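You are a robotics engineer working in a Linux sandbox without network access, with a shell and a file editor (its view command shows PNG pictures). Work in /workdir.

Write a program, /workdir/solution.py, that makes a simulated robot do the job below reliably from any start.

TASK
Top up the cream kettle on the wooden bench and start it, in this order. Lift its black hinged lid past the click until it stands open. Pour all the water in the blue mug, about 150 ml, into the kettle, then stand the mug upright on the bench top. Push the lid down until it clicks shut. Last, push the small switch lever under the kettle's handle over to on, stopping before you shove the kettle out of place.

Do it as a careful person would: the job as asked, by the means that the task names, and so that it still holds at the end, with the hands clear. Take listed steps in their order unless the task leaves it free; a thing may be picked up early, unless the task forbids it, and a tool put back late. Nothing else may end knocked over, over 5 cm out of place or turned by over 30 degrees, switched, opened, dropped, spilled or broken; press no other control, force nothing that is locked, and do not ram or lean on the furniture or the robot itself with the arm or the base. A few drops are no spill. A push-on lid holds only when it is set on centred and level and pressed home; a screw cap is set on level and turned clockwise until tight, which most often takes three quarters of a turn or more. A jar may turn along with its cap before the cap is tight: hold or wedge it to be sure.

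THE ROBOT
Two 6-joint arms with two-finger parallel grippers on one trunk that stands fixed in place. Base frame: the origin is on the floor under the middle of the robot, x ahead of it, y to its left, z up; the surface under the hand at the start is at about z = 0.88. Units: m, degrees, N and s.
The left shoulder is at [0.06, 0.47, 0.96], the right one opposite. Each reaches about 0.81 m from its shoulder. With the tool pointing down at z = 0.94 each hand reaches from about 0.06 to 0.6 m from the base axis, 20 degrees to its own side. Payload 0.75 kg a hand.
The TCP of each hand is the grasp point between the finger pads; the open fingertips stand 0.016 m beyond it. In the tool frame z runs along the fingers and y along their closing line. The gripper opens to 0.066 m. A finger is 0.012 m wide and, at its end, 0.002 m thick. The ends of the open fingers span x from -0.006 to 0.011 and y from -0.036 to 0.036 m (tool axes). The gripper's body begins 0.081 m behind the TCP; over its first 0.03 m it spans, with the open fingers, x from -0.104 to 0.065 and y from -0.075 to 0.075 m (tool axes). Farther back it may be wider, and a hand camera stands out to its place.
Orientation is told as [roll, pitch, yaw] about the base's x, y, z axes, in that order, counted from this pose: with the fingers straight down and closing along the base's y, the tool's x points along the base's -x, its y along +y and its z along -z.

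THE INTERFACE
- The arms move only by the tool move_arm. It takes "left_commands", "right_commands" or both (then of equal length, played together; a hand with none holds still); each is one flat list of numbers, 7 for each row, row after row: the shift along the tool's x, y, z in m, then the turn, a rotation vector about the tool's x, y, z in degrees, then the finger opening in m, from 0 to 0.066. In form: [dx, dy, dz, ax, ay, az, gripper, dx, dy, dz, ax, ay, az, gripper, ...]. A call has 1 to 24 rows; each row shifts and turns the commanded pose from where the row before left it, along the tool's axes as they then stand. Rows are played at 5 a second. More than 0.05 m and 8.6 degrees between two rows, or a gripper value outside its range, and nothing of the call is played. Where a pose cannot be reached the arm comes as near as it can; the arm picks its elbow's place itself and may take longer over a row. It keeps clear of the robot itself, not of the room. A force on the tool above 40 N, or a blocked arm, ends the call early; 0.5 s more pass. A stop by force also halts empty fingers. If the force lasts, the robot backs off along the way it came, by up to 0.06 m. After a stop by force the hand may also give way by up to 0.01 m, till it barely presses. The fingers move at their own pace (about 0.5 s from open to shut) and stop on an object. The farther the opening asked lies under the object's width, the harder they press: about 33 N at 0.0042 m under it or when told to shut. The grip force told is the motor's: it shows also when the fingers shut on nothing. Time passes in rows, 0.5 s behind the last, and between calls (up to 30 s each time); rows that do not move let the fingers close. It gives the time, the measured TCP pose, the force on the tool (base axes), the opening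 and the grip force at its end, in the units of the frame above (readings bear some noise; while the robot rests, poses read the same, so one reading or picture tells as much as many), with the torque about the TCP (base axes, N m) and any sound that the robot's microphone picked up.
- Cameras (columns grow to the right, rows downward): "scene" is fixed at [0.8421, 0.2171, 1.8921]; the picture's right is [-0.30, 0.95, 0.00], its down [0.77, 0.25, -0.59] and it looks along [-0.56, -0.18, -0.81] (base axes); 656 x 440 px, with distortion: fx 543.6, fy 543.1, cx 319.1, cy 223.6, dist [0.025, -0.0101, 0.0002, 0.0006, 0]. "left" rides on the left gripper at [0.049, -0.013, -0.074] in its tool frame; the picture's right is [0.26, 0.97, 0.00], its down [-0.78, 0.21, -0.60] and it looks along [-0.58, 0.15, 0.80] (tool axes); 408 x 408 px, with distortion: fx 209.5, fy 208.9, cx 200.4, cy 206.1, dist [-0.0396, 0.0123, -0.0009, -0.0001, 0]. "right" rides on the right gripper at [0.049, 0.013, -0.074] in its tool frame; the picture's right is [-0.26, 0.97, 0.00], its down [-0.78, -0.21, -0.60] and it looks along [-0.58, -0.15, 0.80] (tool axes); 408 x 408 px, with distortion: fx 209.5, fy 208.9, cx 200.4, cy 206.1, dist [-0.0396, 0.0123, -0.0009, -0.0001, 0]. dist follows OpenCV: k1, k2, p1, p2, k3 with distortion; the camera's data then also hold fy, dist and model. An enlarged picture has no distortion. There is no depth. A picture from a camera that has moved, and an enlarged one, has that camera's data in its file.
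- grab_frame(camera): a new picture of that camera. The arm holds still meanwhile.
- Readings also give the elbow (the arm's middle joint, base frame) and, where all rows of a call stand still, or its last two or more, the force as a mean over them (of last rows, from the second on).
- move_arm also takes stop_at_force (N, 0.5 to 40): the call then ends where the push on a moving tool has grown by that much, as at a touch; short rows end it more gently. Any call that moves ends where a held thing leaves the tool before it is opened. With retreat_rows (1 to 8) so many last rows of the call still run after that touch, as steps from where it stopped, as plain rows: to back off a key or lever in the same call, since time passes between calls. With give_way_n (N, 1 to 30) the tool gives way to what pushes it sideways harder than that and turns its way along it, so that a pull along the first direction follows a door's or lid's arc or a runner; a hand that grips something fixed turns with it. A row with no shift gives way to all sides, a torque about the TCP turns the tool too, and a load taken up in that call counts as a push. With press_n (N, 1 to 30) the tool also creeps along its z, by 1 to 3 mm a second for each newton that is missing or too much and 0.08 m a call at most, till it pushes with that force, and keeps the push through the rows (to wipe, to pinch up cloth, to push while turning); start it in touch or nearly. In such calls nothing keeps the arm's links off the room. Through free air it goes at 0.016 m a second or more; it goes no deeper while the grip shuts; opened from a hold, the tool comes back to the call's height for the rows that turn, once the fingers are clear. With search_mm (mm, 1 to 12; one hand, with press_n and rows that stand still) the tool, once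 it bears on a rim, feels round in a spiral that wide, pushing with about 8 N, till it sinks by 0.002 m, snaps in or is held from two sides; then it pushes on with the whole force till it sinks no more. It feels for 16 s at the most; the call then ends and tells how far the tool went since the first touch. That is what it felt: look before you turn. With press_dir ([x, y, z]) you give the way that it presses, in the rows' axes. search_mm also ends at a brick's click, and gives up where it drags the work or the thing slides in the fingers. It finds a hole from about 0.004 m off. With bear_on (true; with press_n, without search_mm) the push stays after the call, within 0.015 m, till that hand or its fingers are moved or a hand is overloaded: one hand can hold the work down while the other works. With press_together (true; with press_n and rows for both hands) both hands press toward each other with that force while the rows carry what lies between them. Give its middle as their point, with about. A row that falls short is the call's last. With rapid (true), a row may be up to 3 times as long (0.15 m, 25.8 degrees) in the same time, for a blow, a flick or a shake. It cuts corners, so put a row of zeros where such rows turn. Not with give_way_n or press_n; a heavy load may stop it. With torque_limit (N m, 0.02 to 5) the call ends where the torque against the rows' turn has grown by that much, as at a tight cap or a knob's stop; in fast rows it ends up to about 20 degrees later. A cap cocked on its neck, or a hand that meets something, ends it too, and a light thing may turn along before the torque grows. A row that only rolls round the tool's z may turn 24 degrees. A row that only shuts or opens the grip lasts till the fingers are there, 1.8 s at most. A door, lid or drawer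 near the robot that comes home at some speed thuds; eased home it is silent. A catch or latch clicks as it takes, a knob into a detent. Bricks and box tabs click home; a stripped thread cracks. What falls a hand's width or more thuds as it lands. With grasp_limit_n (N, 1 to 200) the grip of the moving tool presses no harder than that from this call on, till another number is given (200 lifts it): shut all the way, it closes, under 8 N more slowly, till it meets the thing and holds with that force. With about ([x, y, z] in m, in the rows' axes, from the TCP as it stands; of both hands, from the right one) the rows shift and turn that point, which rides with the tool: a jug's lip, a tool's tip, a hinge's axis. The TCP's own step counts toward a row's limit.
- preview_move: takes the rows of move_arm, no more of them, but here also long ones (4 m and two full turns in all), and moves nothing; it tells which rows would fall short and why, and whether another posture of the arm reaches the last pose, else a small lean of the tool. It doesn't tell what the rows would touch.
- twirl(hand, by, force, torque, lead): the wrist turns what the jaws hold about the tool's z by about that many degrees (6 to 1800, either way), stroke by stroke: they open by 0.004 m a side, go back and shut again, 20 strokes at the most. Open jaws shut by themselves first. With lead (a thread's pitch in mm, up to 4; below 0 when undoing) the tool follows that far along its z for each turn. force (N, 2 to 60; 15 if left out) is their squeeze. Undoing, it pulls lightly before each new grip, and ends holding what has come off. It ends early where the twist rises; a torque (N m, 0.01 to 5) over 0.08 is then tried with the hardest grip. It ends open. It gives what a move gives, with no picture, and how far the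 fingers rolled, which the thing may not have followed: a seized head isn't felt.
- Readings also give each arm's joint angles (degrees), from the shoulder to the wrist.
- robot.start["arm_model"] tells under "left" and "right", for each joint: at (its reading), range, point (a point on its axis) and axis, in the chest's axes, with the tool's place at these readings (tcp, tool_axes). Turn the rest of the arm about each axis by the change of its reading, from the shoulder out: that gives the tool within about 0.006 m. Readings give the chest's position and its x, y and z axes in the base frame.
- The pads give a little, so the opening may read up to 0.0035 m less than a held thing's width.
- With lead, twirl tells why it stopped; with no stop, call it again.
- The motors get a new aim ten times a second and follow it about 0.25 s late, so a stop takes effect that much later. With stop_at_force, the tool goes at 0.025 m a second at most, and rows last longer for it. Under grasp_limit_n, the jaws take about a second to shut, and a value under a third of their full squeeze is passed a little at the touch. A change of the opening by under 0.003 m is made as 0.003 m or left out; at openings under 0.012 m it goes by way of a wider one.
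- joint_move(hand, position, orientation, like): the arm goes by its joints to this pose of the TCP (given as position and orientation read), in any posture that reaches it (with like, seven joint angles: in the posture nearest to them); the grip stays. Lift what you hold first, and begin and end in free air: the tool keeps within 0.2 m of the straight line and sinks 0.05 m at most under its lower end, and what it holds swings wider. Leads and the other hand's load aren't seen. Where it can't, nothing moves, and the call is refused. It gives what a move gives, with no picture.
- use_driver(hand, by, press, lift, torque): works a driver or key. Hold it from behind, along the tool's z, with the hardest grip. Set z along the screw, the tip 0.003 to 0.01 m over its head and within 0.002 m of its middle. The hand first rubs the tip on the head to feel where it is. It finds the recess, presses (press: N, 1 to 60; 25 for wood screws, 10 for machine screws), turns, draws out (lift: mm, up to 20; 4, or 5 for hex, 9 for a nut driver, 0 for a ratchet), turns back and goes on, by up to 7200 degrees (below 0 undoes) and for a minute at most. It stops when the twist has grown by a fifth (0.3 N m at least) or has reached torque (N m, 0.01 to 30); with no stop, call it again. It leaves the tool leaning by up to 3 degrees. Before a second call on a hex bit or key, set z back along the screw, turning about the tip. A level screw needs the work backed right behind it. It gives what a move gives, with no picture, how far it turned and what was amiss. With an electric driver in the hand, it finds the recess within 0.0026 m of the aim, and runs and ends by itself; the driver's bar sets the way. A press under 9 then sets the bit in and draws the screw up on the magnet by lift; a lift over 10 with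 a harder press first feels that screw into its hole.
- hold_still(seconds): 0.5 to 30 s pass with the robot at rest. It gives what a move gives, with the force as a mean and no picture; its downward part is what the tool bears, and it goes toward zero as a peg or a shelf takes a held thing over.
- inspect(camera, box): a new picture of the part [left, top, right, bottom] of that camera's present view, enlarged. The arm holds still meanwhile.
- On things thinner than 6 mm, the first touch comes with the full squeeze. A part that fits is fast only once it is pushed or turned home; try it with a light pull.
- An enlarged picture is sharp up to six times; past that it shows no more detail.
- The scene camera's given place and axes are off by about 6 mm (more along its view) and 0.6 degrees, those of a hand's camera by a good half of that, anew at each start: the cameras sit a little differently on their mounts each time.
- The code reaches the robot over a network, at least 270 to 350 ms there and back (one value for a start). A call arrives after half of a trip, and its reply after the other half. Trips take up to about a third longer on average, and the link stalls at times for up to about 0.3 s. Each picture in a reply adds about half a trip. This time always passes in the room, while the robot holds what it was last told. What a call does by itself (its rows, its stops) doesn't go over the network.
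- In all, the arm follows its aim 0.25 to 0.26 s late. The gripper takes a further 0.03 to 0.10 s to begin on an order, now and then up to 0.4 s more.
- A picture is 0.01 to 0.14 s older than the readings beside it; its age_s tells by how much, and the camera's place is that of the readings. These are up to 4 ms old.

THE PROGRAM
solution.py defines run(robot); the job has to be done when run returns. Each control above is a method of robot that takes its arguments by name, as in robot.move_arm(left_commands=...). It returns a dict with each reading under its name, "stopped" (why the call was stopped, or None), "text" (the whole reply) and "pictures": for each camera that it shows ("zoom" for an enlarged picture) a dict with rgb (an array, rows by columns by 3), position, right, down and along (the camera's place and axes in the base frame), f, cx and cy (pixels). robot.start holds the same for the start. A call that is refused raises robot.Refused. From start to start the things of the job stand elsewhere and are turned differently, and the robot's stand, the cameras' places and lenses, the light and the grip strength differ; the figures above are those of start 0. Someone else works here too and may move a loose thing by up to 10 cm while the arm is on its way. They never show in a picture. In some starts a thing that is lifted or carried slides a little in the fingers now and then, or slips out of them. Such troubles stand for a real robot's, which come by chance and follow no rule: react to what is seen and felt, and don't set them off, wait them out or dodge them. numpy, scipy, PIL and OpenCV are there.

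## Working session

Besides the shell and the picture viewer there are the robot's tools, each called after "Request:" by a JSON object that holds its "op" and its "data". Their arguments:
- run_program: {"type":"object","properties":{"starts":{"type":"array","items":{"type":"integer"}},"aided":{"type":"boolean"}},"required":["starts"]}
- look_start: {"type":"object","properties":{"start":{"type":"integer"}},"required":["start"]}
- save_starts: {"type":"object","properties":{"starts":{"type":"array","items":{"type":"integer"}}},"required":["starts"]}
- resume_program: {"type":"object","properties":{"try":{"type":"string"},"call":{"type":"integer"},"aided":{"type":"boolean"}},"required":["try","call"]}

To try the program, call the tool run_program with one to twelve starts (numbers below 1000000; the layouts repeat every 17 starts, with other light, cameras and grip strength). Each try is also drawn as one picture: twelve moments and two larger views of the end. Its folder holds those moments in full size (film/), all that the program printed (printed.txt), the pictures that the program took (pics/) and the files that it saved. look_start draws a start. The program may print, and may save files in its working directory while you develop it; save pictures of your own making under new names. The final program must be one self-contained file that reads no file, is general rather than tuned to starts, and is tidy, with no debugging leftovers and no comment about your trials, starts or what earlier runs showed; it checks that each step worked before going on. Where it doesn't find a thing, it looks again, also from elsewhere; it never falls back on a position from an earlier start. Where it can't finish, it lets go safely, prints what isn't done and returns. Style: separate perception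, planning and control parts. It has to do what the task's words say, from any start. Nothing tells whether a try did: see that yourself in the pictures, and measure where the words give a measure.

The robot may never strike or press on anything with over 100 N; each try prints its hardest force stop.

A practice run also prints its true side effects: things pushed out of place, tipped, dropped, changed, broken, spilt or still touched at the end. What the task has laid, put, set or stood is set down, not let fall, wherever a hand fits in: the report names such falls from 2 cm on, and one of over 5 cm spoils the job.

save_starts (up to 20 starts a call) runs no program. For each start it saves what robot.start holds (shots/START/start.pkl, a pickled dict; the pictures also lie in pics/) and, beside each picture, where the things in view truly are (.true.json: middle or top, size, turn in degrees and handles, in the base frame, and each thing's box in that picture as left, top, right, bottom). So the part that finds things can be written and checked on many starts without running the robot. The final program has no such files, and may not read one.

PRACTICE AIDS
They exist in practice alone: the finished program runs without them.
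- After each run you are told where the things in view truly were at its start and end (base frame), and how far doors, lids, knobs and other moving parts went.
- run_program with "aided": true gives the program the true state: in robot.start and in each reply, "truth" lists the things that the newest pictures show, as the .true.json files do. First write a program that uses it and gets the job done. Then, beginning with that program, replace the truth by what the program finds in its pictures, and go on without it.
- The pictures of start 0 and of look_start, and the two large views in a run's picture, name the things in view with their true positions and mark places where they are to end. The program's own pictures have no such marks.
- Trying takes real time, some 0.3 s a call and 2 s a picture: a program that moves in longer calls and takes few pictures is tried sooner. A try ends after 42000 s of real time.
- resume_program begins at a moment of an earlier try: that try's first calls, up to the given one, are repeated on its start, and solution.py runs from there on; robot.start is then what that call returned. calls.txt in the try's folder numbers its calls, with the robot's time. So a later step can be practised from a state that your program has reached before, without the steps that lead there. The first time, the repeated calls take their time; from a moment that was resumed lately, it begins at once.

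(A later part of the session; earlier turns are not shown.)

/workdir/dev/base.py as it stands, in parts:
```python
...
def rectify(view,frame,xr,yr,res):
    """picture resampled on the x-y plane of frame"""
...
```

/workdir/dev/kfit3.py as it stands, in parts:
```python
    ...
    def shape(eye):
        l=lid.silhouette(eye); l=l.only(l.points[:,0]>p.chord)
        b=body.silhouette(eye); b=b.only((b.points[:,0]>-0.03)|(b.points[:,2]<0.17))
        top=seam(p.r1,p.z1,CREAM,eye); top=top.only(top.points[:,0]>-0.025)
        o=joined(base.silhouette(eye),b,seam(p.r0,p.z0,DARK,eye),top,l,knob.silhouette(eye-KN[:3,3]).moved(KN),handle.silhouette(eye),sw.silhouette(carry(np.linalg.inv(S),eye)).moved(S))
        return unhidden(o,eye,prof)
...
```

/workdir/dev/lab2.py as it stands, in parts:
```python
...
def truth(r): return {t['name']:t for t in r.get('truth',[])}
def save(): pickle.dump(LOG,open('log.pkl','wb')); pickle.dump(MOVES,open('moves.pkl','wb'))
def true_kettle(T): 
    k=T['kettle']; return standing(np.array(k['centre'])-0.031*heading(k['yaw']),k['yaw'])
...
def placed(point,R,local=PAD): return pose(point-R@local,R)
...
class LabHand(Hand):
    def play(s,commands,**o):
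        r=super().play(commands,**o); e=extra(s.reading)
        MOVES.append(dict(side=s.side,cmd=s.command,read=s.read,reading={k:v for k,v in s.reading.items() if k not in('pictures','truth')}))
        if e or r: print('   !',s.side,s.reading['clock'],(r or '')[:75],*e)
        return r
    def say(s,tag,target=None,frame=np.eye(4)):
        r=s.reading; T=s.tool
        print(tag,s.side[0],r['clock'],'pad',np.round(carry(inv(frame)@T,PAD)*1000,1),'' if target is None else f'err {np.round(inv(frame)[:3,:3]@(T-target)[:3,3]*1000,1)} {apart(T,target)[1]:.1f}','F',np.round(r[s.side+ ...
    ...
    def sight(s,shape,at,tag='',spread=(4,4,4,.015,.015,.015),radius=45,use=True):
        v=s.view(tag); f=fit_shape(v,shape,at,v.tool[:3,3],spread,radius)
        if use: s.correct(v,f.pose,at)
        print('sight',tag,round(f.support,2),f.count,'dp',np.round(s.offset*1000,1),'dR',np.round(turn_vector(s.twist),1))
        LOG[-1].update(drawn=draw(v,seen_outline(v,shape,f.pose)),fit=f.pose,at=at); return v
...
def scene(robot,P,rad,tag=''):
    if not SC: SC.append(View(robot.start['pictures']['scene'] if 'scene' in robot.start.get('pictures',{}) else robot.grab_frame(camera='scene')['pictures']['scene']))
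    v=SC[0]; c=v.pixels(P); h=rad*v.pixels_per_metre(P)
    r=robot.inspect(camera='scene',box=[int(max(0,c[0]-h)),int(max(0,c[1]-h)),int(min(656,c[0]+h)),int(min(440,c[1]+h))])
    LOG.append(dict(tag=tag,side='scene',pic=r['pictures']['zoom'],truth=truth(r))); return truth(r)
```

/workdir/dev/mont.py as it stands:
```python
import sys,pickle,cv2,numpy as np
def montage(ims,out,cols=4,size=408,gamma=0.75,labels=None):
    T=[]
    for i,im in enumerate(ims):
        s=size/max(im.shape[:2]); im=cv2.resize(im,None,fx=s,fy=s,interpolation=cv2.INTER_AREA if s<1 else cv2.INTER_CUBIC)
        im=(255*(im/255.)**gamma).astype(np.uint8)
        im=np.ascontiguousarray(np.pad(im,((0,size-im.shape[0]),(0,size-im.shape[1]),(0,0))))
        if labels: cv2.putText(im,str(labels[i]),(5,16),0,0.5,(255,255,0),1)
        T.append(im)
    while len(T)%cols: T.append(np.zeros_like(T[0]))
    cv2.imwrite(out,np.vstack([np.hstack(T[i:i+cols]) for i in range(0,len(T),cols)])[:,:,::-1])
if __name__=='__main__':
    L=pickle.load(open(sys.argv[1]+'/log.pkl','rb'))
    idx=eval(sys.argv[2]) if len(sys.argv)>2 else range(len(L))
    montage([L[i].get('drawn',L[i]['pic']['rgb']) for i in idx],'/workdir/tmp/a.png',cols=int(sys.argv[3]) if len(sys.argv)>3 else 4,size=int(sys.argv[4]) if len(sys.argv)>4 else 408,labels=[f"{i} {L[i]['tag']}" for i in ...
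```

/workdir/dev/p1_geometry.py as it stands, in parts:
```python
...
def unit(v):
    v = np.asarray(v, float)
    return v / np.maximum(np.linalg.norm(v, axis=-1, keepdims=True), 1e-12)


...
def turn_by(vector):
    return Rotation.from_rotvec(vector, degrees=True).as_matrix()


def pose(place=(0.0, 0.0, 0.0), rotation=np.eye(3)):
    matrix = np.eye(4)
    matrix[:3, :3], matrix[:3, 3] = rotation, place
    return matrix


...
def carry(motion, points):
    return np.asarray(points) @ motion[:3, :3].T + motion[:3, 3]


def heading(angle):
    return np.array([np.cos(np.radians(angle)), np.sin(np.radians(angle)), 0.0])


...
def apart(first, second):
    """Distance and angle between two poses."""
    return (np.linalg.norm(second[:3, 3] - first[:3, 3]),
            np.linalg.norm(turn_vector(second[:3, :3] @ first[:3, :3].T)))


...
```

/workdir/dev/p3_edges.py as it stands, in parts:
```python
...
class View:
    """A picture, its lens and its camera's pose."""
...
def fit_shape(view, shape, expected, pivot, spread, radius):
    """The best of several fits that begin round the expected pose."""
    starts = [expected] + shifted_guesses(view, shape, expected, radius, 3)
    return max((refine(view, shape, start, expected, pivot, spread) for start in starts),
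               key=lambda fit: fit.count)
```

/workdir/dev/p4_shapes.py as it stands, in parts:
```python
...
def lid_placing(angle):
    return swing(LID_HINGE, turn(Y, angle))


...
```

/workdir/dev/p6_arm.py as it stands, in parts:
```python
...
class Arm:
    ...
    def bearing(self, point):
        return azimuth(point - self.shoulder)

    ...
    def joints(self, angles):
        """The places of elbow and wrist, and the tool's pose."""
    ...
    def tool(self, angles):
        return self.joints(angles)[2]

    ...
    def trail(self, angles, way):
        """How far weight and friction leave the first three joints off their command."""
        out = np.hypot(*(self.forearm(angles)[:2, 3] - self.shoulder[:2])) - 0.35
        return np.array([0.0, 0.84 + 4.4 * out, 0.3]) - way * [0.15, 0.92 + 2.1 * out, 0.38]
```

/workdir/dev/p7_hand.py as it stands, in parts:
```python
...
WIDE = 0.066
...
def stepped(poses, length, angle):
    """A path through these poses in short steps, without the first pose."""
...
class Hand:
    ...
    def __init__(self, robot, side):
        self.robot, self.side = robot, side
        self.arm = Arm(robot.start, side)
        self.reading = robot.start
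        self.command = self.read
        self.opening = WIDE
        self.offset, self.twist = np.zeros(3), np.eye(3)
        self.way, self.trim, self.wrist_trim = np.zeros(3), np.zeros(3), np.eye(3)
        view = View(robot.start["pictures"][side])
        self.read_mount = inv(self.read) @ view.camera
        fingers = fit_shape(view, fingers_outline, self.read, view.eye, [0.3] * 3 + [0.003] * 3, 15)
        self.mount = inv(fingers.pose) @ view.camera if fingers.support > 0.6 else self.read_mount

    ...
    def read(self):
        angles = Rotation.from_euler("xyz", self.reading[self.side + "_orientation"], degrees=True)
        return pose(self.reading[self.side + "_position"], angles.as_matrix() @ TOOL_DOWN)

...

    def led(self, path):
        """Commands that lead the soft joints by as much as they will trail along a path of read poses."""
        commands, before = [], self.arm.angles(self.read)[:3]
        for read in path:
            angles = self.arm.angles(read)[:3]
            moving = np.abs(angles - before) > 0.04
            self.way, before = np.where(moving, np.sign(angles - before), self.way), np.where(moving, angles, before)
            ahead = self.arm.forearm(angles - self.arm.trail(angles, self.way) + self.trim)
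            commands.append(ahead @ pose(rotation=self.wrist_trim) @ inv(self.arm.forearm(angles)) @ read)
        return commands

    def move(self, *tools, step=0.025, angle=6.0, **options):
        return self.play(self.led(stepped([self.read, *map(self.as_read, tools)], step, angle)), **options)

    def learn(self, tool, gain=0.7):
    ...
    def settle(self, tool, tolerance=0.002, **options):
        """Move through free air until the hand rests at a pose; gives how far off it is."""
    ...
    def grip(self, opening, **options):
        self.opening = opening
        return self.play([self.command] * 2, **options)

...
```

```bash
cd /workdir; cat >> dev/p6_arm.py <<'E'

    def give(self, tool, force):
        """How far the first three joints, and the wrist as a whole, spring under a force at the tool."""
        angles = self.angles(tool)
        elbow, wrist, _ = self.joints(angles)
        about_shoulder, about_elbow, about_wrist = np.cross(tool[:3, 3] - [self.shoulder, elbow, wrist], force)
        hinge = heading(angles[0] + 90.0)
        return np.array([about_shoulder[2] / 1.5, about_shoulder @ hinge / 2.4, about_elbow @ hinge / 2.7]), about_wrist / 1.5
E
python3 - <<'E'
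s=open('/workdir/dev/p7_hand.py').read()
s=s.replace("""    def led(self, path):""","""    def led(self, path, force):""")
s=s.replace("""            ahead = self.arm.forearm(angles - self.arm.trail(angles, self.way) + self.trim)
            commands.append(ahead @ pose(rotation=self.wrist_trim) @ inv(self.arm.forearm(angles)) @ read)
""","""            joint_give, wrist_give = self.arm.give(read, force)
            forearm = self.arm.forearm(angles)
            ahead = self.arm.forearm(angles - self.arm.trail(angles, self.way) + self.trim + joint_give)
            wrist = self.wrist_trim @ turn_by(wrist_give @ forearm[:3, :3])
            commands.append(ahead @ pose(rotation=wrist) @ inv(forearm) @ read)
""")
s=s.replace("""    def move(self, *tools, step=0.025, angle=6.0, **options):
        return self.play(self.led(stepped([self.read, *map(self.as_read, tools)], step, angle)), **options)
""","""    def move(self, *tools, step=0.025, angle=6.0, push=(0.0, 0.0, 0.0), **options):
        path = stepped([self.read, *map(self.as_read, tools)], step, angle)
        return self.play(self.led(path, np.array(push) + self.weight * Z), **options)
""")
s=s.replace("self.opening = WIDE\n","self.opening, self.weight = WIDE, 0.0\n")
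open('/workdir/dev/p7_hand.py','w').write(s)
E
cat > solution.py <<'E'
import sys; sys.path.insert(0,'/workdir/dev')
from lab2 import *
def run(robot):
    try: go(robot)
    finally: save()
def state(robot,K,tag):
    T=scene(robot,carry(K,[0,0,0.2]),0.14,tag); k=T['kettle']; print('  truth',tag,k['centre'],k['yaw'],k['tilt'],T['kettle lid']['now']); return T['kettle lid']['now']
def go(robot):
    T=truth(robot.start); K=true_kettle(T)
    R=LabHand(robot,'right'); L=LabHand(robot,'left'); TIP=[0.009,0,0.016]
    spot=carry(K,[-0.049,-0.001,0.212]); b=R.arm.bearing(spot)-8; A=aim(b,25)
    for back,up in ((0.08,0.06),(0.025,0.02)):
        G=placed(spot-back*heading(b)+up*Z,A,TIP); R.settle(G); R.sight(kettle_outline,K,'r')
    R.opening=0.0
    G=placed(spot+0.006*Z,A,TIP); R.settle(G); R.say('R',G,K)
    G=placed(spot-0.006*Z,A,TIP); R.move(G,step=0.004); R.say('touch',G,K)
    for P in (4,8,12):
        R.move(G,push=-P*Z); R.say(f'press {P}',G,K)
    state(robot,K,'pressed')
    knob=carry(K,KNOB); b=L.arm.bearing(knob); A=aim(b,22)
    for back,up in ((0.09,0.06),(0.025,0.012)):
        G=placed(knob-back*heading(b)+up*Z,A); L.settle(G); L.sight(kettle_outline,K,'l')
    L.opening=0.04
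    G=placed(knob,A); L.settle(G); L.grip(0.0); L.say('grip',G,K); 
    G=L.tool; up=K[:3,:3]@unit([0.25,0,1])
    for F in (2,4,6,8,10,12,14,16,18,20):
        s=L.move(pose(0.003*up)@G,push=F*up); L.say(f'lift {F}',G,K); R.reading=L.reading; R.say('   r',None,K)
        if state(robot,K,f'lift {F}')>8 or s: break
    L.move(L.tool); L.grip(0.04); state(robot,K,'released')
    robot.hold_still(seconds=2); state(robot,K,'later')
E
```

```text
(no output)
```

Request:
{"op": "run_program", "data": {"starts": [0], "aided": true}}

```text
start 0: the program ran to its end; ended at 39 s after 32 calls; force stops 0; side effects: kettle is still touched; picture: runs/011_start0/film.png
truly, at the start (base frame, m): kettle lid middle [0.449, -0.105, 1.095], turned to -0.0 degrees (shut 0.0, open 82.0); mug middle [0.369, -0.327, 0.927], turned -95.0 degrees; kettle middle [0.45, -0.077, 0.994], turned 90.0 degrees; merchandise bench top [0.615, -0.4, 0.88], turned -90.0 degrees; kettle switch middle [0.547, -0.053, 0.918], turned to -0.0 degrees (shut 0.0, open 14.0); heat press heat knob middle [0.4, 0.427, 0.932], turned to 0.0 degrees (shut 0.0, open 270.0); badge press ram middle [0.565, -0.35, 1.027], slid to -0.0 (shut 0.0, open 0.078); heat press lid middle [0.579, 0.65, 1.217], turned to 55.0 degrees (shut -1.0, open 55.0); badge press lever middle [0.621, -0.35, 1.255], turned to -0.0 degrees (shut 0.0, open 60.0); badge blank middle [0.35, -0.688, 0.882], turned -90.0 degrees; badge blank middle [0.44, -0.688, 0.882], turned -90.0 degrees
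truly, at the end (base frame, m): kettle lid middle [0.449, -0.105, 1.098], turned to 2.9 degrees (shut 0.0, open 82.0); mug middle [0.369, -0.327, 0.927], turned -95.0 degrees; kettle middle [0.45, -0.077, 0.994], turned 88.0 degrees; merchandise bench top [0.615, -0.4, 0.88], turned -90.0 degrees; kettle switch middle [0.548, -0.056, 0.918], turned to 0.0 degrees (shut 0.0, open 14.0); kettle base middle [0.45, -0.108, 0.891], turned 90.0 degrees; badge press ram middle [0.565, -0.35, 1.027], slid to -0.0 (shut 0.0, open 0.078); badge press lever middle [0.621, -0.35, 1.255], turned to -0.0 degrees (shut 0.0, open 60.0)
truly, parts that move: kettle lid turns from 0 (shut) to 82 (open) degrees: -0 at the start, -0 to 14.8 on the way, 2.9 at the end; kettle switch turns from 0 (shut) to 14 (open) degrees: -0 at the start, -0 to -0 on the way, 0 at the end; heat press heat knob turns from 0 (shut) to 270 (open) degrees: 0 at the start, 0 to 0 on the way, 0 at the end; badge press ram slides from 0 (shut) to 78 (open) mm: -0 at the start, -0 to -0 on the way, -0 at the end; heat press lid turns from -1 (shut) to 55 (open) degrees: 55 at the start, 55 to 55 on the way, 55 at the end; badge press lever turns from 0 (shut) to 60 (open) degrees: -0 at the start, -0 to -0 on the way, -0 at the end
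sight r 0.77 112 dp [ 1.8 -7.2  2.3] dR [2.6 1.4 0.5]
sight r 0.79 95 dp [ 2.6 -9.9  0.8] dR [ 3.1  1.6 -0.3]
R r 10.2 pad [-51.8   3.5 226.5] err [-0.2  0.1  0.6] 0.5 F [-11  -9  -3] q [ 46  -6 109 -49  21  51] g 0.0 22.9
touch r 11.8 pad [-51.4   1.6 215.9] err [ 0.2 -1.7  2. ] 0.4 F [0 2 6] q [ 46  -6 111 -56  19  58] g 0.0 23.3
press 4 r 12.8 pad [-51.5   1.8 215.9] err [ 0.1 -1.5  1.9] 0.6 F [12 12  9] q [ 46  -6 111 -56  18  58] g 0.0 22.3
press 8 r 13.8 pad [-52.4   3.4 215.2] err [-0.8 -0.   1.3] 0.9 F [12 10 16] q [ 46  -6 111 -54  18  55] g 0.0 23.5
press 12 r 14.8 pad [-53.2   3.6 215.3] err [-1.6  0.3  1.4] 1.2 F [ 3 -2 22] q [ 46  -6 111 -54  18  55] g 0.0 23.3
  truth pressed [0.45, -0.078, 0.994] 89.0 0 -0.0
sight l 0.7 82 dp [4.8 3.8 0.9] dR [-0.6  3.4  2.8]
sight l 0.66 92 dp [ 6.9  4.3 -0.6] dR [-1.   2.9  2.6]
grip l 27.7 pad [-14.2  -1.5 239.4] err [-1.2 -1.4  1.3] 0.5 F [-14  22  -2] q [57 34 51  2 26 -6] g 0.0227 32.7
lift 2 l 28.9 pad [-13.7  -0.9 239.7] err [0.5 0.5 0.4] 0.5 F [ -8   9 -13] q [57 34 51  3 27 -7] g 0.0227 32.9
   r r 28.9 pad [-51.8   4.1 215.7]  F [ 0 -2 21] q [ 46  -6 111 -55  18  55] g 0.0 23.2
  truth lift 2 [0.449, -0.077, 0.994] 89.0 0 0.1
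lift 4 l 30.4 pad [-13.2  -0.6 239.7] err [1.  0.8 0.4] 0.7 F [  4 -11  -4] q [57 34 50  3 27 -6] g 0.0227 32.5
   r r 30.4 pad [-51.5   4.4 215.6]  F [ 0 -1 23] q [ 46  -6 111 -55  18  55] g 0.0 22.7
  truth lift 4 [0.449, -0.077, 0.994] 89.0 0 0.2
lift 6 l 31.9 pad [ -8.7  -2.9 258.1] err [ 5.6 -1.3 18.6] 1.1 F [ -5   5 -11] q [56 33 50  2 27 -6] g 0.0227 32.7
   r r 31.9 pad [-53.3   3.  215.4]  F [ 2 -4 24] q [ 46  -6 111 -55  18  55] g 0.0 23.2
  truth lift 6 [0.45, -0.078, 0.995] 88.0 1 14.2
  truth released [0.45, -0.077, 0.994] 88.0 0 2.9
  truth later [0.45, -0.077, 0.994] 88.0 0 2.9
```

```bash
cd /workdir; python3 - <<'E'
import pickle
M=pickle.load(open('runs/011_start0/moves.pkl','rb'))
print(M[-3]['reading'])
E
cat runs/011_start0/calls.txt | tail -12 | cut -c1-200
```

```text
{'stopped': None, 'text': "clock: 31.9\nleft_position: [0.4426, -0.116, 1.1452]\nleft_orientation: [10.3, -69.6, -68.7]\nleft_ft_force: [-5.0, 5.2, -10.6]\nleft_wrist_torque: [0.51, 0.37, -0.2]\nleft_grip_width: 0.0227\nleft_grip_force: 32.7\nleft_joint angles: [56.5, 33.3, 0.0, 49.9, 2.4, 27.0, -6.4]\nleft_elbow: [0.178, 0.291, 1.1778]\nright_position: [0.4395, -0.1542, 1.1016]\nright_orientation: [-10.6, -64.6, 41.1]\nright_ft_force: [1.9, -4.2, 23.7]\nright_wrist_torque: [0.33, -0.14, 0.27]\nright_grip_width: 0.0\nright_grip_force: 23.2\nright_joint angles: [45.7, -6.0, 0.0, 111.2, -54.7, 18.2, 55.3]\nright_elbow: [0.079, -0.4499, 1.265]\nleft joints allow a turn about the tool's z of: [170.0, -180.0]\nchest position: [-0.0006, 0.0003, 0.9599]\nchest axes: [[1.0, 0.0, 0.0006], [0.0, 1.0, -0.0003], [-0.0006, 0.0003, 1.0]]", 'clock': 31.9, 'left_position': [0.4426, -0.116, 1.1452], 'left_orientation': [10.3, -69.6, -68.7], 'left_ft_force': [-5.0, 5.2, -10.6], 'left_wrist_torque': [0.51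, 0.37, -0.2], 'left_grip_width': 0.0227, 'left_grip_force': 32.7, 'left_joint angles': [56.5, 33.3, 0.0, 49.9, 2.4, 27.0, -6.4], 'left_elbow': [0.178, 0.291, 1.1778], 'right_position': [0.4395, -0.1542, 1.1016], 'right_orientation': [-10.6, -64.6, 41.1], 'right_ft_force': [1.9, -4.2, 23.7], 'right_wrist_torque': [0.33, -0.14, 0.27], 'right_grip_width': 0.0, 'right_grip_force': 23.2, 'right_joint angles': [45.7, -6.0, 0.0, 111.2, -54.7, 18.2, 55.3], 'right_elbow': [0.079, -0.4499, 1.265], "left joints allow a turn about the tool's z of": [170.0, -180.0], 'chest position': [-0.0006, 0.0003, 0.9599], 'chest axes': [[1.0, 0.0, 0.0006], [0.0, 1.0, -0.0003], [-0.0006, 0.0003, 1.0]]}
21 27.7 s move_arm
22 28.9 s move_arm
23 29.2 s inspect
24 30.4 s move_arm
25 30.7 s inspect
26 31.9 s move_arm
27 32.2 s inspect
28 33.4 s move_arm
29 34.8 s move_arm
30 35.0 s inspect
31 38.0 s hold_still
32 38.3 s inspect
```

```bash
cd /workdir; cat > solution.py <<'E'
import sys; sys.path.insert(0,'/workdir/dev')
from lab2 import *
def run(robot):
    try: go(robot)
    finally: save()
def state(robot,K,tag):
    T=scene(robot,carry(K,[0,0,0.22]),0.16,tag); k=T['kettle']; print('  truth',tag,k['centre'],k['yaw'],k['tilt'],T['kettle lid']['now']); return T['kettle lid']['now']
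def knob_pose(K,A,angle):
    M=K@lid_placing(angle)@inv(K); c=M[:3,:3]@A[:,1]; z=unit(A[:,2]-c*(c@A[:,2]))
    return placed(carry(M@K,KNOB),np.c_[np.cross(c,z),c,z])
def go(robot):
    T=truth(robot.start); K=true_kettle(T)
    R=LabHand(robot,'right'); L=LabHand(robot,'left'); TIP=[0.009,0,0.016]
    spot=carry(K,[-0.049,-0.001,0.212]); b=R.arm.bearing(spot)-8; A=aim(b,25)
    for back,up in ((0.08,0.06),(0.025,0.02)):
        G=placed(spot-back*heading(b)+up*Z,A,TIP); R.settle(G); R.sight(kettle_outline,K,'r')
    R.opening=0.0
    G=placed(spot+0.006*Z,A,TIP); R.settle(G); RG=G; rb=b
    G=placed(spot-0.006*Z,A,TIP); R.move(G,step=0.004); R.say('touch',G,K)
    R.move(G,push=-8*Z); R.say(f'press',G,K)
    knob=carry(K,KNOB); b=L.arm.bearing(knob); A=aim(b,22)
    for back,up in ((0.09,0.06),(0.025,0.012)):
        G=placed(knob-back*heading(b)+up*Z,A); L.settle(G); L.sight(kettle_outline,K,'l')
    L.opening=0.04
    G=placed(knob,A); L.settle(G); L.grip(0.0); L.say('grip',G,K); 
    G=L.tool; up=K[:3,:3]@unit([0.25,0,1])
    for F in (3,4.5,6,7.5,9,11,13):
        s=L.move(pose(0.003*up)@G,push=F*up); L.say(f'lift {F}',G,K)
        if apart(L.tool,G)[0]>0.008 or s: break
    for a in (25,45,65,80):
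        P=knob_pose(K,A,a); L.move(knob_pose(K,A,a-10),P,step=0.008,angle=3); L.say(f'arc {a}',P,K); state(robot,K,f'arc {a}')
    L.sight(partial(kettle_outline,lid=82),K,'open',use=False)
    L.grip(0.045); state(robot,K,'released')
    B=P@pose([0,0,-0.05]); L.move(B); R.move(RG); R.move(pose(0.06*Z-0.08*heading(rb))@RG); robot.hold_still(seconds=2); state(robot,K,'later')
    L.sight(partial(kettle_outline,lid=82),K,'open',use=False); R.sight(partial(kettle_outline,lid=82),K,'open',use=False)
    L.settle(P); L.grip(0.0); L.say('regrip',P,K)
    for a in (60,30,4):
        P=knob_pose(K,A,a); L.move(knob_pose(K,A,a+15),P,step=0.008,angle=3); L.say(f'arc {a}',P,K); state(robot,K,f'arc {a}')
    P=knob_pose(K,A,-1)
    for F in (0,2,4,6,9,12):
        L.move(P,push=-F*Z); L.say(f'shut {F}',P,K)
        if state(robot,K,'shut')<0.5: break
    L.move(L.tool); L.grip(0.045); L.move(pose(0.06*Z-0.08*heading(b))@P); state(robot,K,'end')
E
```

```text
(no output)
```

Request:
{"op": "run_program", "data": {"starts": [0], "aided": true}}

```text
start 0: the program ran to its end; ended at 75 s after 65 calls; force stops 1, the hardest at 40 N; side effects: none; picture: runs/012_start0/film.png
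truly, at the start (base frame, m): kettle lid middle [0.449, -0.105, 1.095], turned to -0.0 degrees (shut 0.0, open 82.0); mug middle [0.369, -0.327, 0.927], turned -95.0 degrees; kettle middle [0.45, -0.077, 0.994], turned 90.0 degrees; merchandise bench top [0.615, -0.4, 0.88], turned -90.0 degrees; kettle switch middle [0.547, -0.053, 0.918], turned to -0.0 degrees (shut 0.0, open 14.0); heat press heat knob middle [0.4, 0.427, 0.932], turned to 0.0 degrees (shut 0.0, open 270.0); badge press ram middle [0.565, -0.35, 1.027], slid to -0.0 (shut 0.0, open 0.078); heat press lid middle [0.579, 0.65, 1.217], turned to 55.0 degrees (shut -1.0, open 55.0); badge press lever middle [0.621, -0.35, 1.255], turned to -0.0 degrees (shut 0.0, open 60.0); badge blank middle [0.35, -0.688, 0.882], turned -90.0 degrees; badge blank middle [0.44, -0.688, 0.882], turned -90.0 degrees
truly, at the end (base frame, m): kettle lid middle [0.444, -0.103, 1.095], turned to -0.0 degrees (shut 0.0, open 82.0); mug middle [0.369, -0.327, 0.927], turned -95.0 degrees; kettle middle [0.444, -0.075, 0.994], turned 91.0 degrees; merchandise bench top [0.615, -0.4, 0.88], turned -90.0 degrees; kettle switch middle [0.54, -0.049, 0.918], turned to 0.0 degrees (shut 0.0, open 14.0); badge press ram middle [0.565, -0.35, 1.027], slid to -0.0 (shut 0.0, open 0.078); badge press lever middle [0.621, -0.35, 1.255], turned to -0.0 degrees (shut 0.0, open 60.0); kettle base middle [0.45, -0.108, 0.891], turned 90.0 degrees
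truly, parts that move: kettle lid turns from 0 (shut) to 82 (open) degrees: -0 at the start, -0 to 82 on the way, -0 at the end; kettle switch turns from 0 (shut) to 14 (open) degrees: -0 at the start, -0 to -0 on the way, 0 at the end; heat press heat knob turns from 0 (shut) to 270 (open) degrees: 0 at the start, 0 to 0 on the way, 0 at the end; badge press ram slides from 0 (shut) to 78 (open) mm: -0 at the start, -0 to -0 on the way, -0 at the end; heat press lid turns from -1 (shut) to 55 (open) degrees: 55 at the start, 55 to 55 on the way, 55 at the end; badge press lever turns from 0 (shut) to 60 (open) degrees: -0 at the start, -0 to -0 on the way, -0 at the end
.3  8. ] 0.4 F [ 12 -15   9] q [57 34 50  1 27 -4] g 0.0227 33.1
arc 25 l 33.1 pad [  7.1  -1.6 270.5] err [ 3.3 -1.6  3. ] 0.5 F [ 18 -22   4] q [ 53  31  52  24  30 -14] g 0.0227 33.1
  truth arc 25 [0.448, -0.078, 0.994] 88.0 0 28.6
arc 45 l 35.1 pad [ 28.5  -3.3 284. ] err [ 3.2 -3.3 -0.2] 0.9 F [ 21 -22   2] q [ 48  28  56  47  34 -29] g 0.0227 32.7
  truth arc 45 [0.448, -0.078, 0.994] 88.0 0 47.9
arc 65 l 37.4 pad [ 54.9  -3.8 289.7] err [ 3.7 -3.7 -3. ] 1.1 F [ 22 -20   1] q [ 42  26  62  70  41 -46] g 0.0227 33.0
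  truth arc 65 [0.447, -0.077, 0.994] 89.0 0 67.4
arc 80 l 39.4 pad [ 73.3  -3.  288.3] err [ 1.6 -3.  -4.5] 1.2 F [ 1 -2  0] q [ 39  26  64  82  50 -55] g 0.0227 33.3
  truth arc 80 [0.446, -0.077, 0.994] 89.0 0 81.0
sight open 0.47 39 dp [ 7.9  5.1 -1. ] dR [-0.9  3.   2.5]
  truth released [0.446, -0.077, 0.994] 89.0 0 82.0
  truth later [0.446, -0.077, 0.994] 89.0 0 82.0
sight open 0.65 73 dp [ 7.9  5.1 -1. ] dR [-0.9  3.   2.5]
sight open 0.55 78 dp [  2.5 -10.1   1.2] dR [ 2.9  1.6 -0.2]
regrip l 56.0 pad [ 73.4  -2.7 290.3] err [ 1.7 -2.7 -2.6] 0.3 F [ 2 -2  6] q [ 38  27  64  83  50 -56] g 0.0227 32.8
arc 60 l 57.8 pad [ 47.7  -2.2 291.2] err [ 3.3 -2.2 -0.3] 0.2 F [-14  16  -6] q [ 44  26  60  66  39 -43] g 0.0227 33.2
  truth arc 60 [0.444, -0.076, 0.994] 90.0 0 61.7
arc 30 l 60.4 pad [ 11.2  -1.4 275.4] err [ 2.6 -1.4  2.9] 0.2 F [-12  16   0] q [ 52  30  53  30  30 -19] g 0.0227 32.9
  truth arc 30 [0.444, -0.075, 0.994] 91.0 0 31.2
arc 4 l 62.9 pad [ -9.3   0.6 246.9] err [1.9 0.7 3.7] 0.3 F [ 4 -4  8] q [57 33 52  5 26 -6] g 0.0227 32.6
  truth arc 4 [0.444, -0.075, 0.994] 91.0 0 4.3
shut 0 l 64.3 pad [-11.2   0.8 244.4] err [2.2 0.8 7.6] 0.5 F [0 2 7] q [57 33 52  1 26 -4] g 0.0227 33.2
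  truth shut [0.444, -0.075, 0.994] 91.0 0 2.4
shut 2 l 65.8 pad [-11.4   0.4 243.9] err [2.  0.5 7.1] 0.7 F [ 5 -8 16] q [57 33 52  1 25 -5] g 0.0227 33.0
  truth shut [0.444, -0.075, 0.994] 91.0 0 1.9
shut 4 l 67.2 pad [-11.7   0.3 244. ] err [1.7 0.4 7.2] 0.5 F [-12  18   3] q [57 33 52  1 26 -5] g 0.0227 32.8
  truth shut [0.444, -0.075, 0.994] 91.0 0 2.0
   ! left 68.6  heard: click
shut 6 l 68.6 pad [-12.3   0.5 242.2] err [1.  0.6 5.4] 1.0 F [ 1  2 14] q [57 34 52  0 25 -5] g 0.0227 32.7
  truth shut [0.444, -0.075, 0.994] 91.0 0 0.6
shut 9 l 70.1 pad [-12.5   0.4 241.5] err [0.8 0.5 4.7] 1.2 F [ 1 -3 22] q [57 34 52  0 25 -6] g 0.0227 32.3
  truth shut [0.444, -0.075, 0.994] 91.0 0 -0.0
  truth end [0.444, -0.075, 0.994] 91.0 0 -0.0
```

```bash
cd /workdir; cat runs/012_start0/printed.txt | cut -c1-170 | sed -n '1,14p'; python3 dev/mont.py runs/012_start0 "range(4,16)" 4 408
```

```text
sight r 0.77 112 dp [ 1.8 -7.2  2.3] dR [2.6 1.4 0.5]
sight r 0.74 91 dp [  2.5 -10.1   1.2] dR [ 2.9  1.6 -0.2]
touch r 11.8 pad [-51.5   1.2 216.3] err [ 0.1 -2.1  2.4] 0.4 F [1 2 6] q [ 46  -5 111 -56  19  58] g 0.0 23.3
press r 12.8 pad [-52.6   2.3 215.8] err [-0.9 -1.   1.9] 0.5 F [12  8 14] q [ 46  -6 111 -54  18  56] g 0.0 22.8
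sight l 0.75 89 dp [5.3 4.2 0.3] dR [-0.8  3.4  2.8]
sight l 0.65 86 dp [ 7.9  5.1 -1. ] dR [-0.9  3.   2.5]
grip l 29.7 pad [-12.9  -0.6 238.8] err [ 0.1 -0.5  0.8] 0.1 F [-14  22  -1] q [57 34 52  2 26 -5] g 0.0227 32.6
   ! left 31.2 stopped in row 2 (left hand): the force on the tool passed its limit at 40 
lift 3 l 31.2 pad [-11.2  -0.9 246.8] err [ 1.6 -0.3  8. ] 0.4 F [ 12 -15   9] q [57 34 50  1 27 -4] g 0.0227 33.1
arc 25 l 33.1 pad [  7.1  -1.6 270.5] err [ 3.3 -1.6  3. ] 0.5 F [ 18 -22   4] q [ 53  31  52  24  30 -14] g 0.0227 33.1
  truth arc 25 [0.448, -0.078, 0.994] 88.0 0 28.6
arc 45 l 35.1 pad [ 28.5  -3.3 284. ] err [ 3.2 -3.3 -0.2] 0.9 F [ 21 -22   2] q [ 48  28  56  47  34 -29] g 0.0227 32.7
  truth arc 45 [0.448, -0.078, 0.994] 88.0 0 47.9
arc 65 l 37.4 pad [ 54.9  -3.8 289.7] err [ 3.7 -3.7 -3. ] 1.1 F [ 22 -20   1] q [ 42  26  62  70  41 -46] g 0.0227 33.0
```

View /workdir/tmp/a.png

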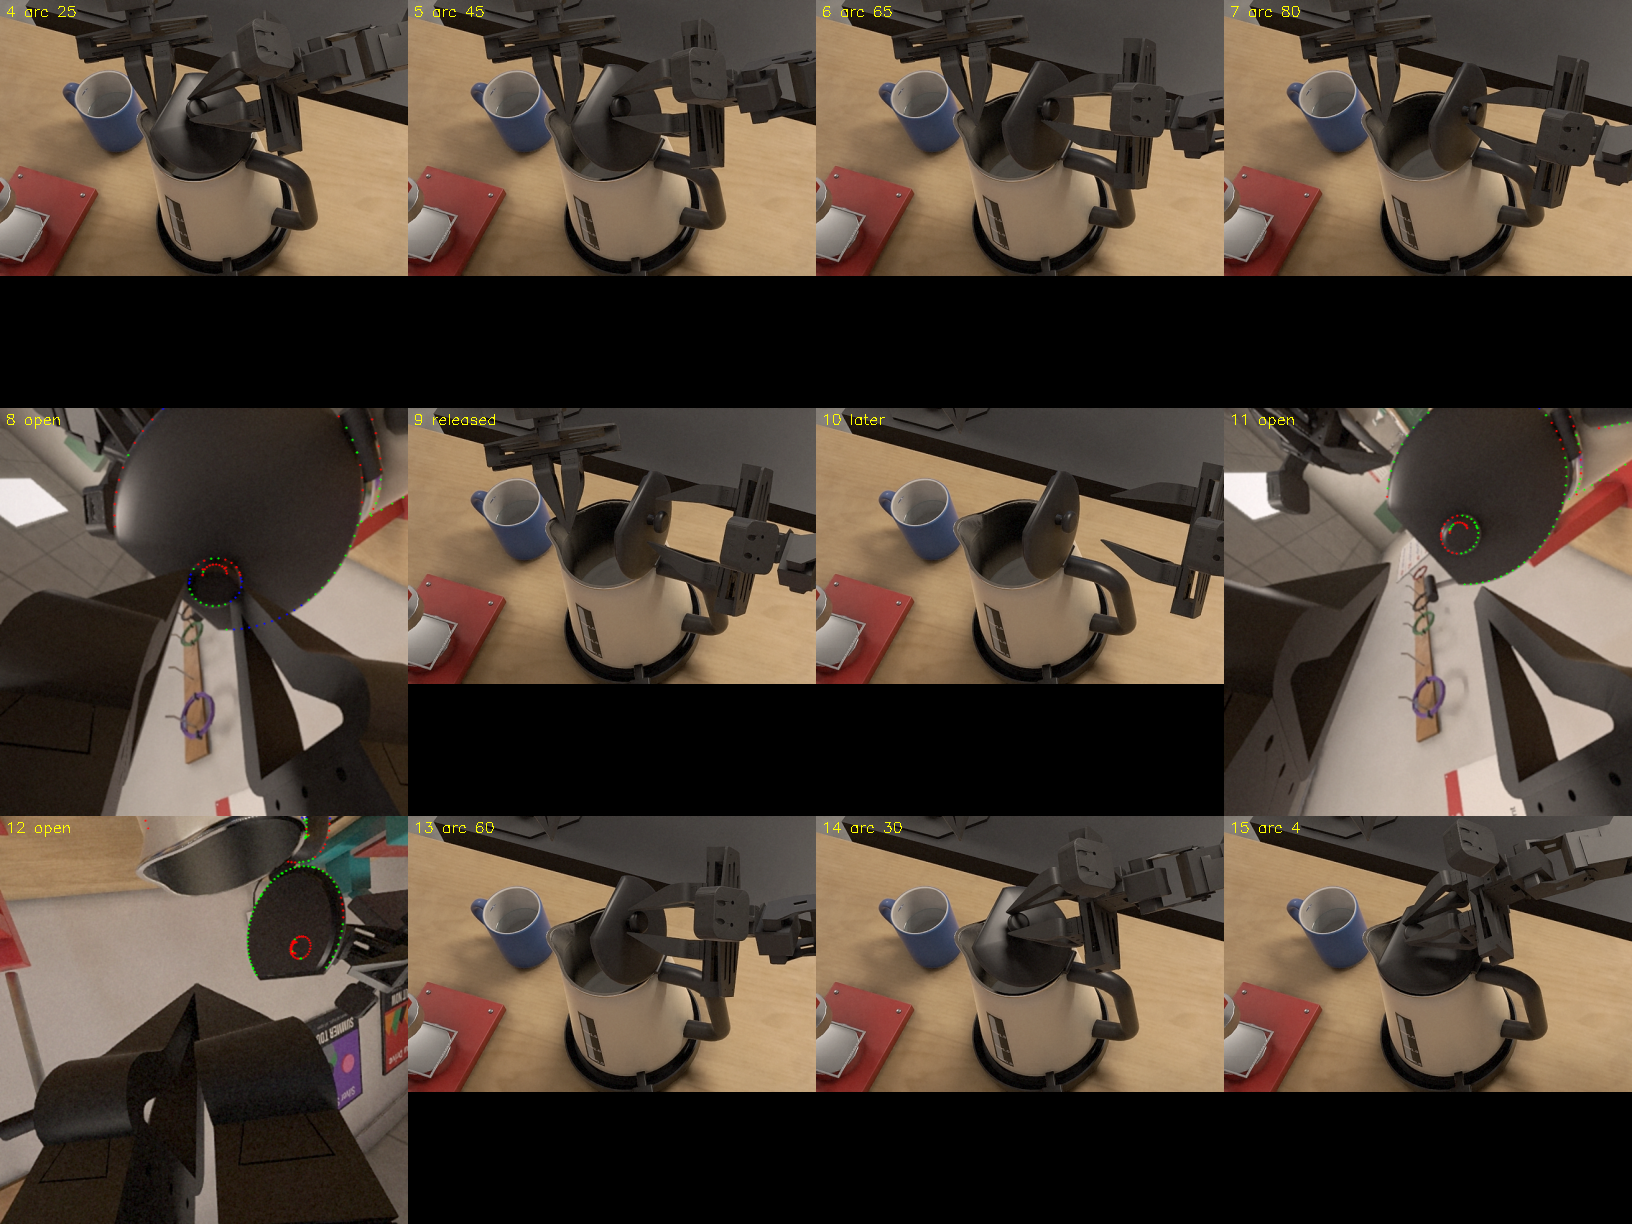

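```bash
cd /workdir; python3 - <<'E'
import sys; sys.path.insert(0,'dev')
from base import *
rows=[]
for s in (5,13,14,16):
    st=pickle.load(open(f'shots/{s}/start.pkl','rb'))
    a=st['pictures']['scene']['rgb'][:,:400]; b=np.pad(st['pictures']['right']['rgb'],((0,32),(0,0),(0,0)))
    rows.append(np.hstack([a,b]))
im=np.vstack([np.hstack(rows[:2]),np.hstack(rows[2:])]); cv2.imwrite('tmp/a.png',im[:,:,::-1])
E
```

```text
(no output)
```

View /workdir/tmp/a.png

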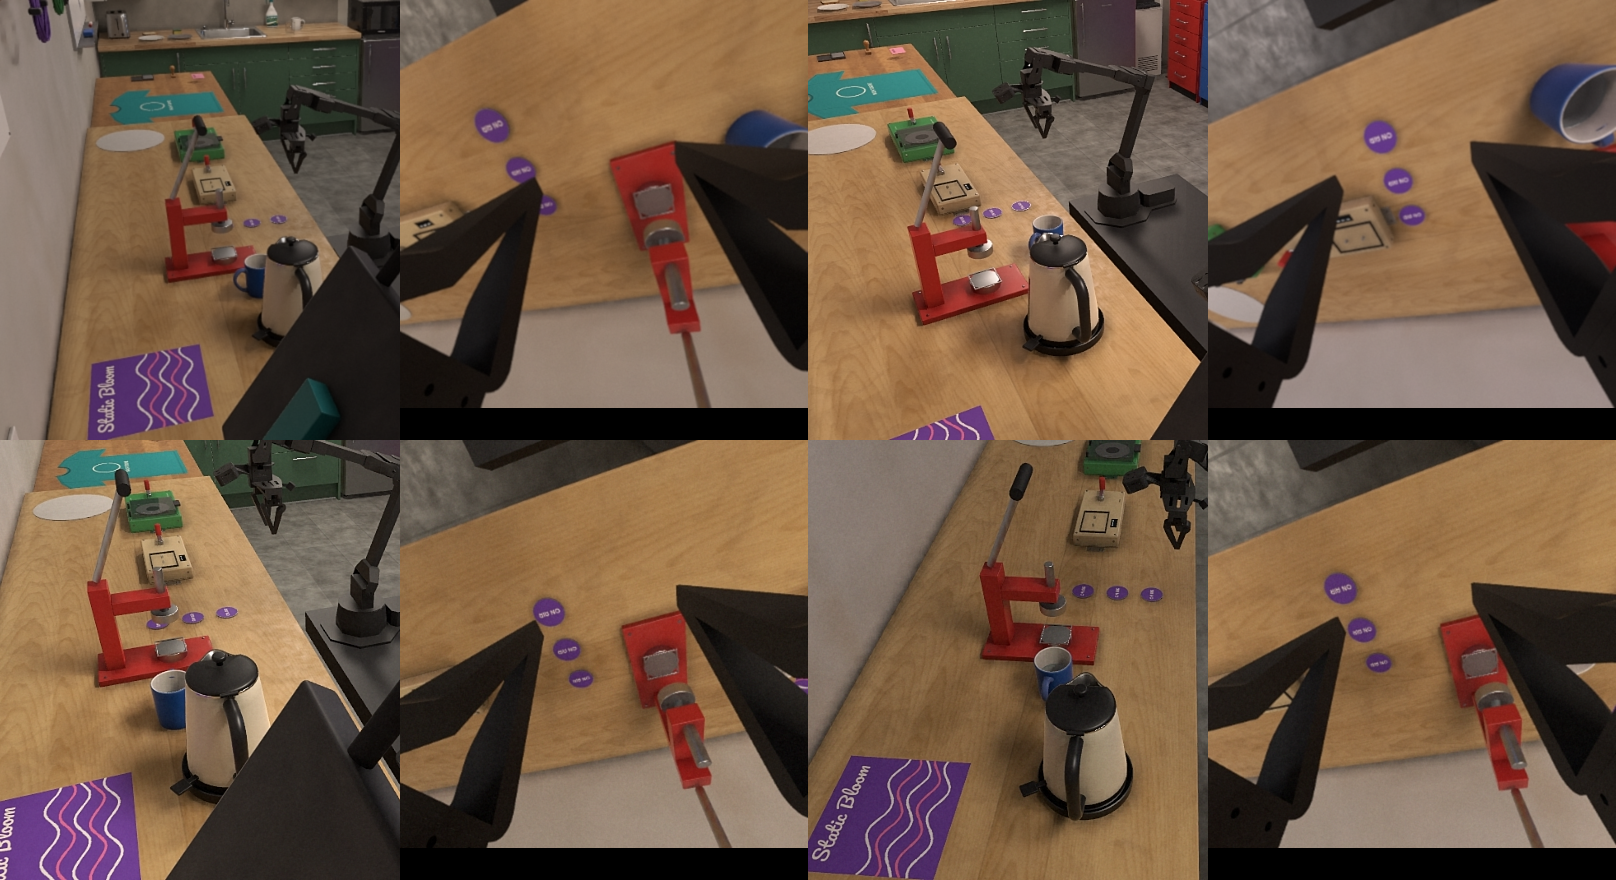

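```bash
cd /workdir; python3 - <<'E'
import sys; sys.path.insert(0,'dev')
from lab2 import *
def load(s):
    st=pickle.load(open(f'shots/{s}/start.pkl','rb')); T={t['name']:t for t in json.load(open(f'shots/{s}/pics/000_scene.true.json'))['things']}
    return st,T
ims=[]
st,T=load(16); v=View(st['pictures']['scene']); K=true_kettle(T)
f=fit_shape(v,kettle_outline,K,v.eye,[.6,.6,.6,.006,.006,.006],15); print(f.support); v.camera=K@inv(f.pose)@v.camera
c=T['badge press ram']['centre']; P=pose([c[0],c[1],0.88])
ims.append(rectify(v,P@pose([0,0,0],np.c_[X,Z,-Y]),(-0.15,0.22),(-0.03,0.47),0.0007))
ims.append(rectify(v,P@pose([0,0,0.015]),(-0.15,0.22),(-0.25,0.25),0.0007))
h=min(i.shape[0] for i in ims); cv2.imwrite('tmp/a.png',np.hstack([i[:h] for i in ims])[:,:,::-1])
L=[load(s)[0]['pictures']['scene']['rgb'] for s in range(17)]
L=[cv2.resize(i,(394,264),interpolation=cv2.INTER_AREA) for i in L]+[np.zeros((264,394,3),np.uint8)]*3
cv2.imwrite('tmp/b.png',np.vstack([np.hstack(L[i:i+4]) for i in range(0,20,4)])[:,:,::-1])
E
```

```text
0.71945703
```

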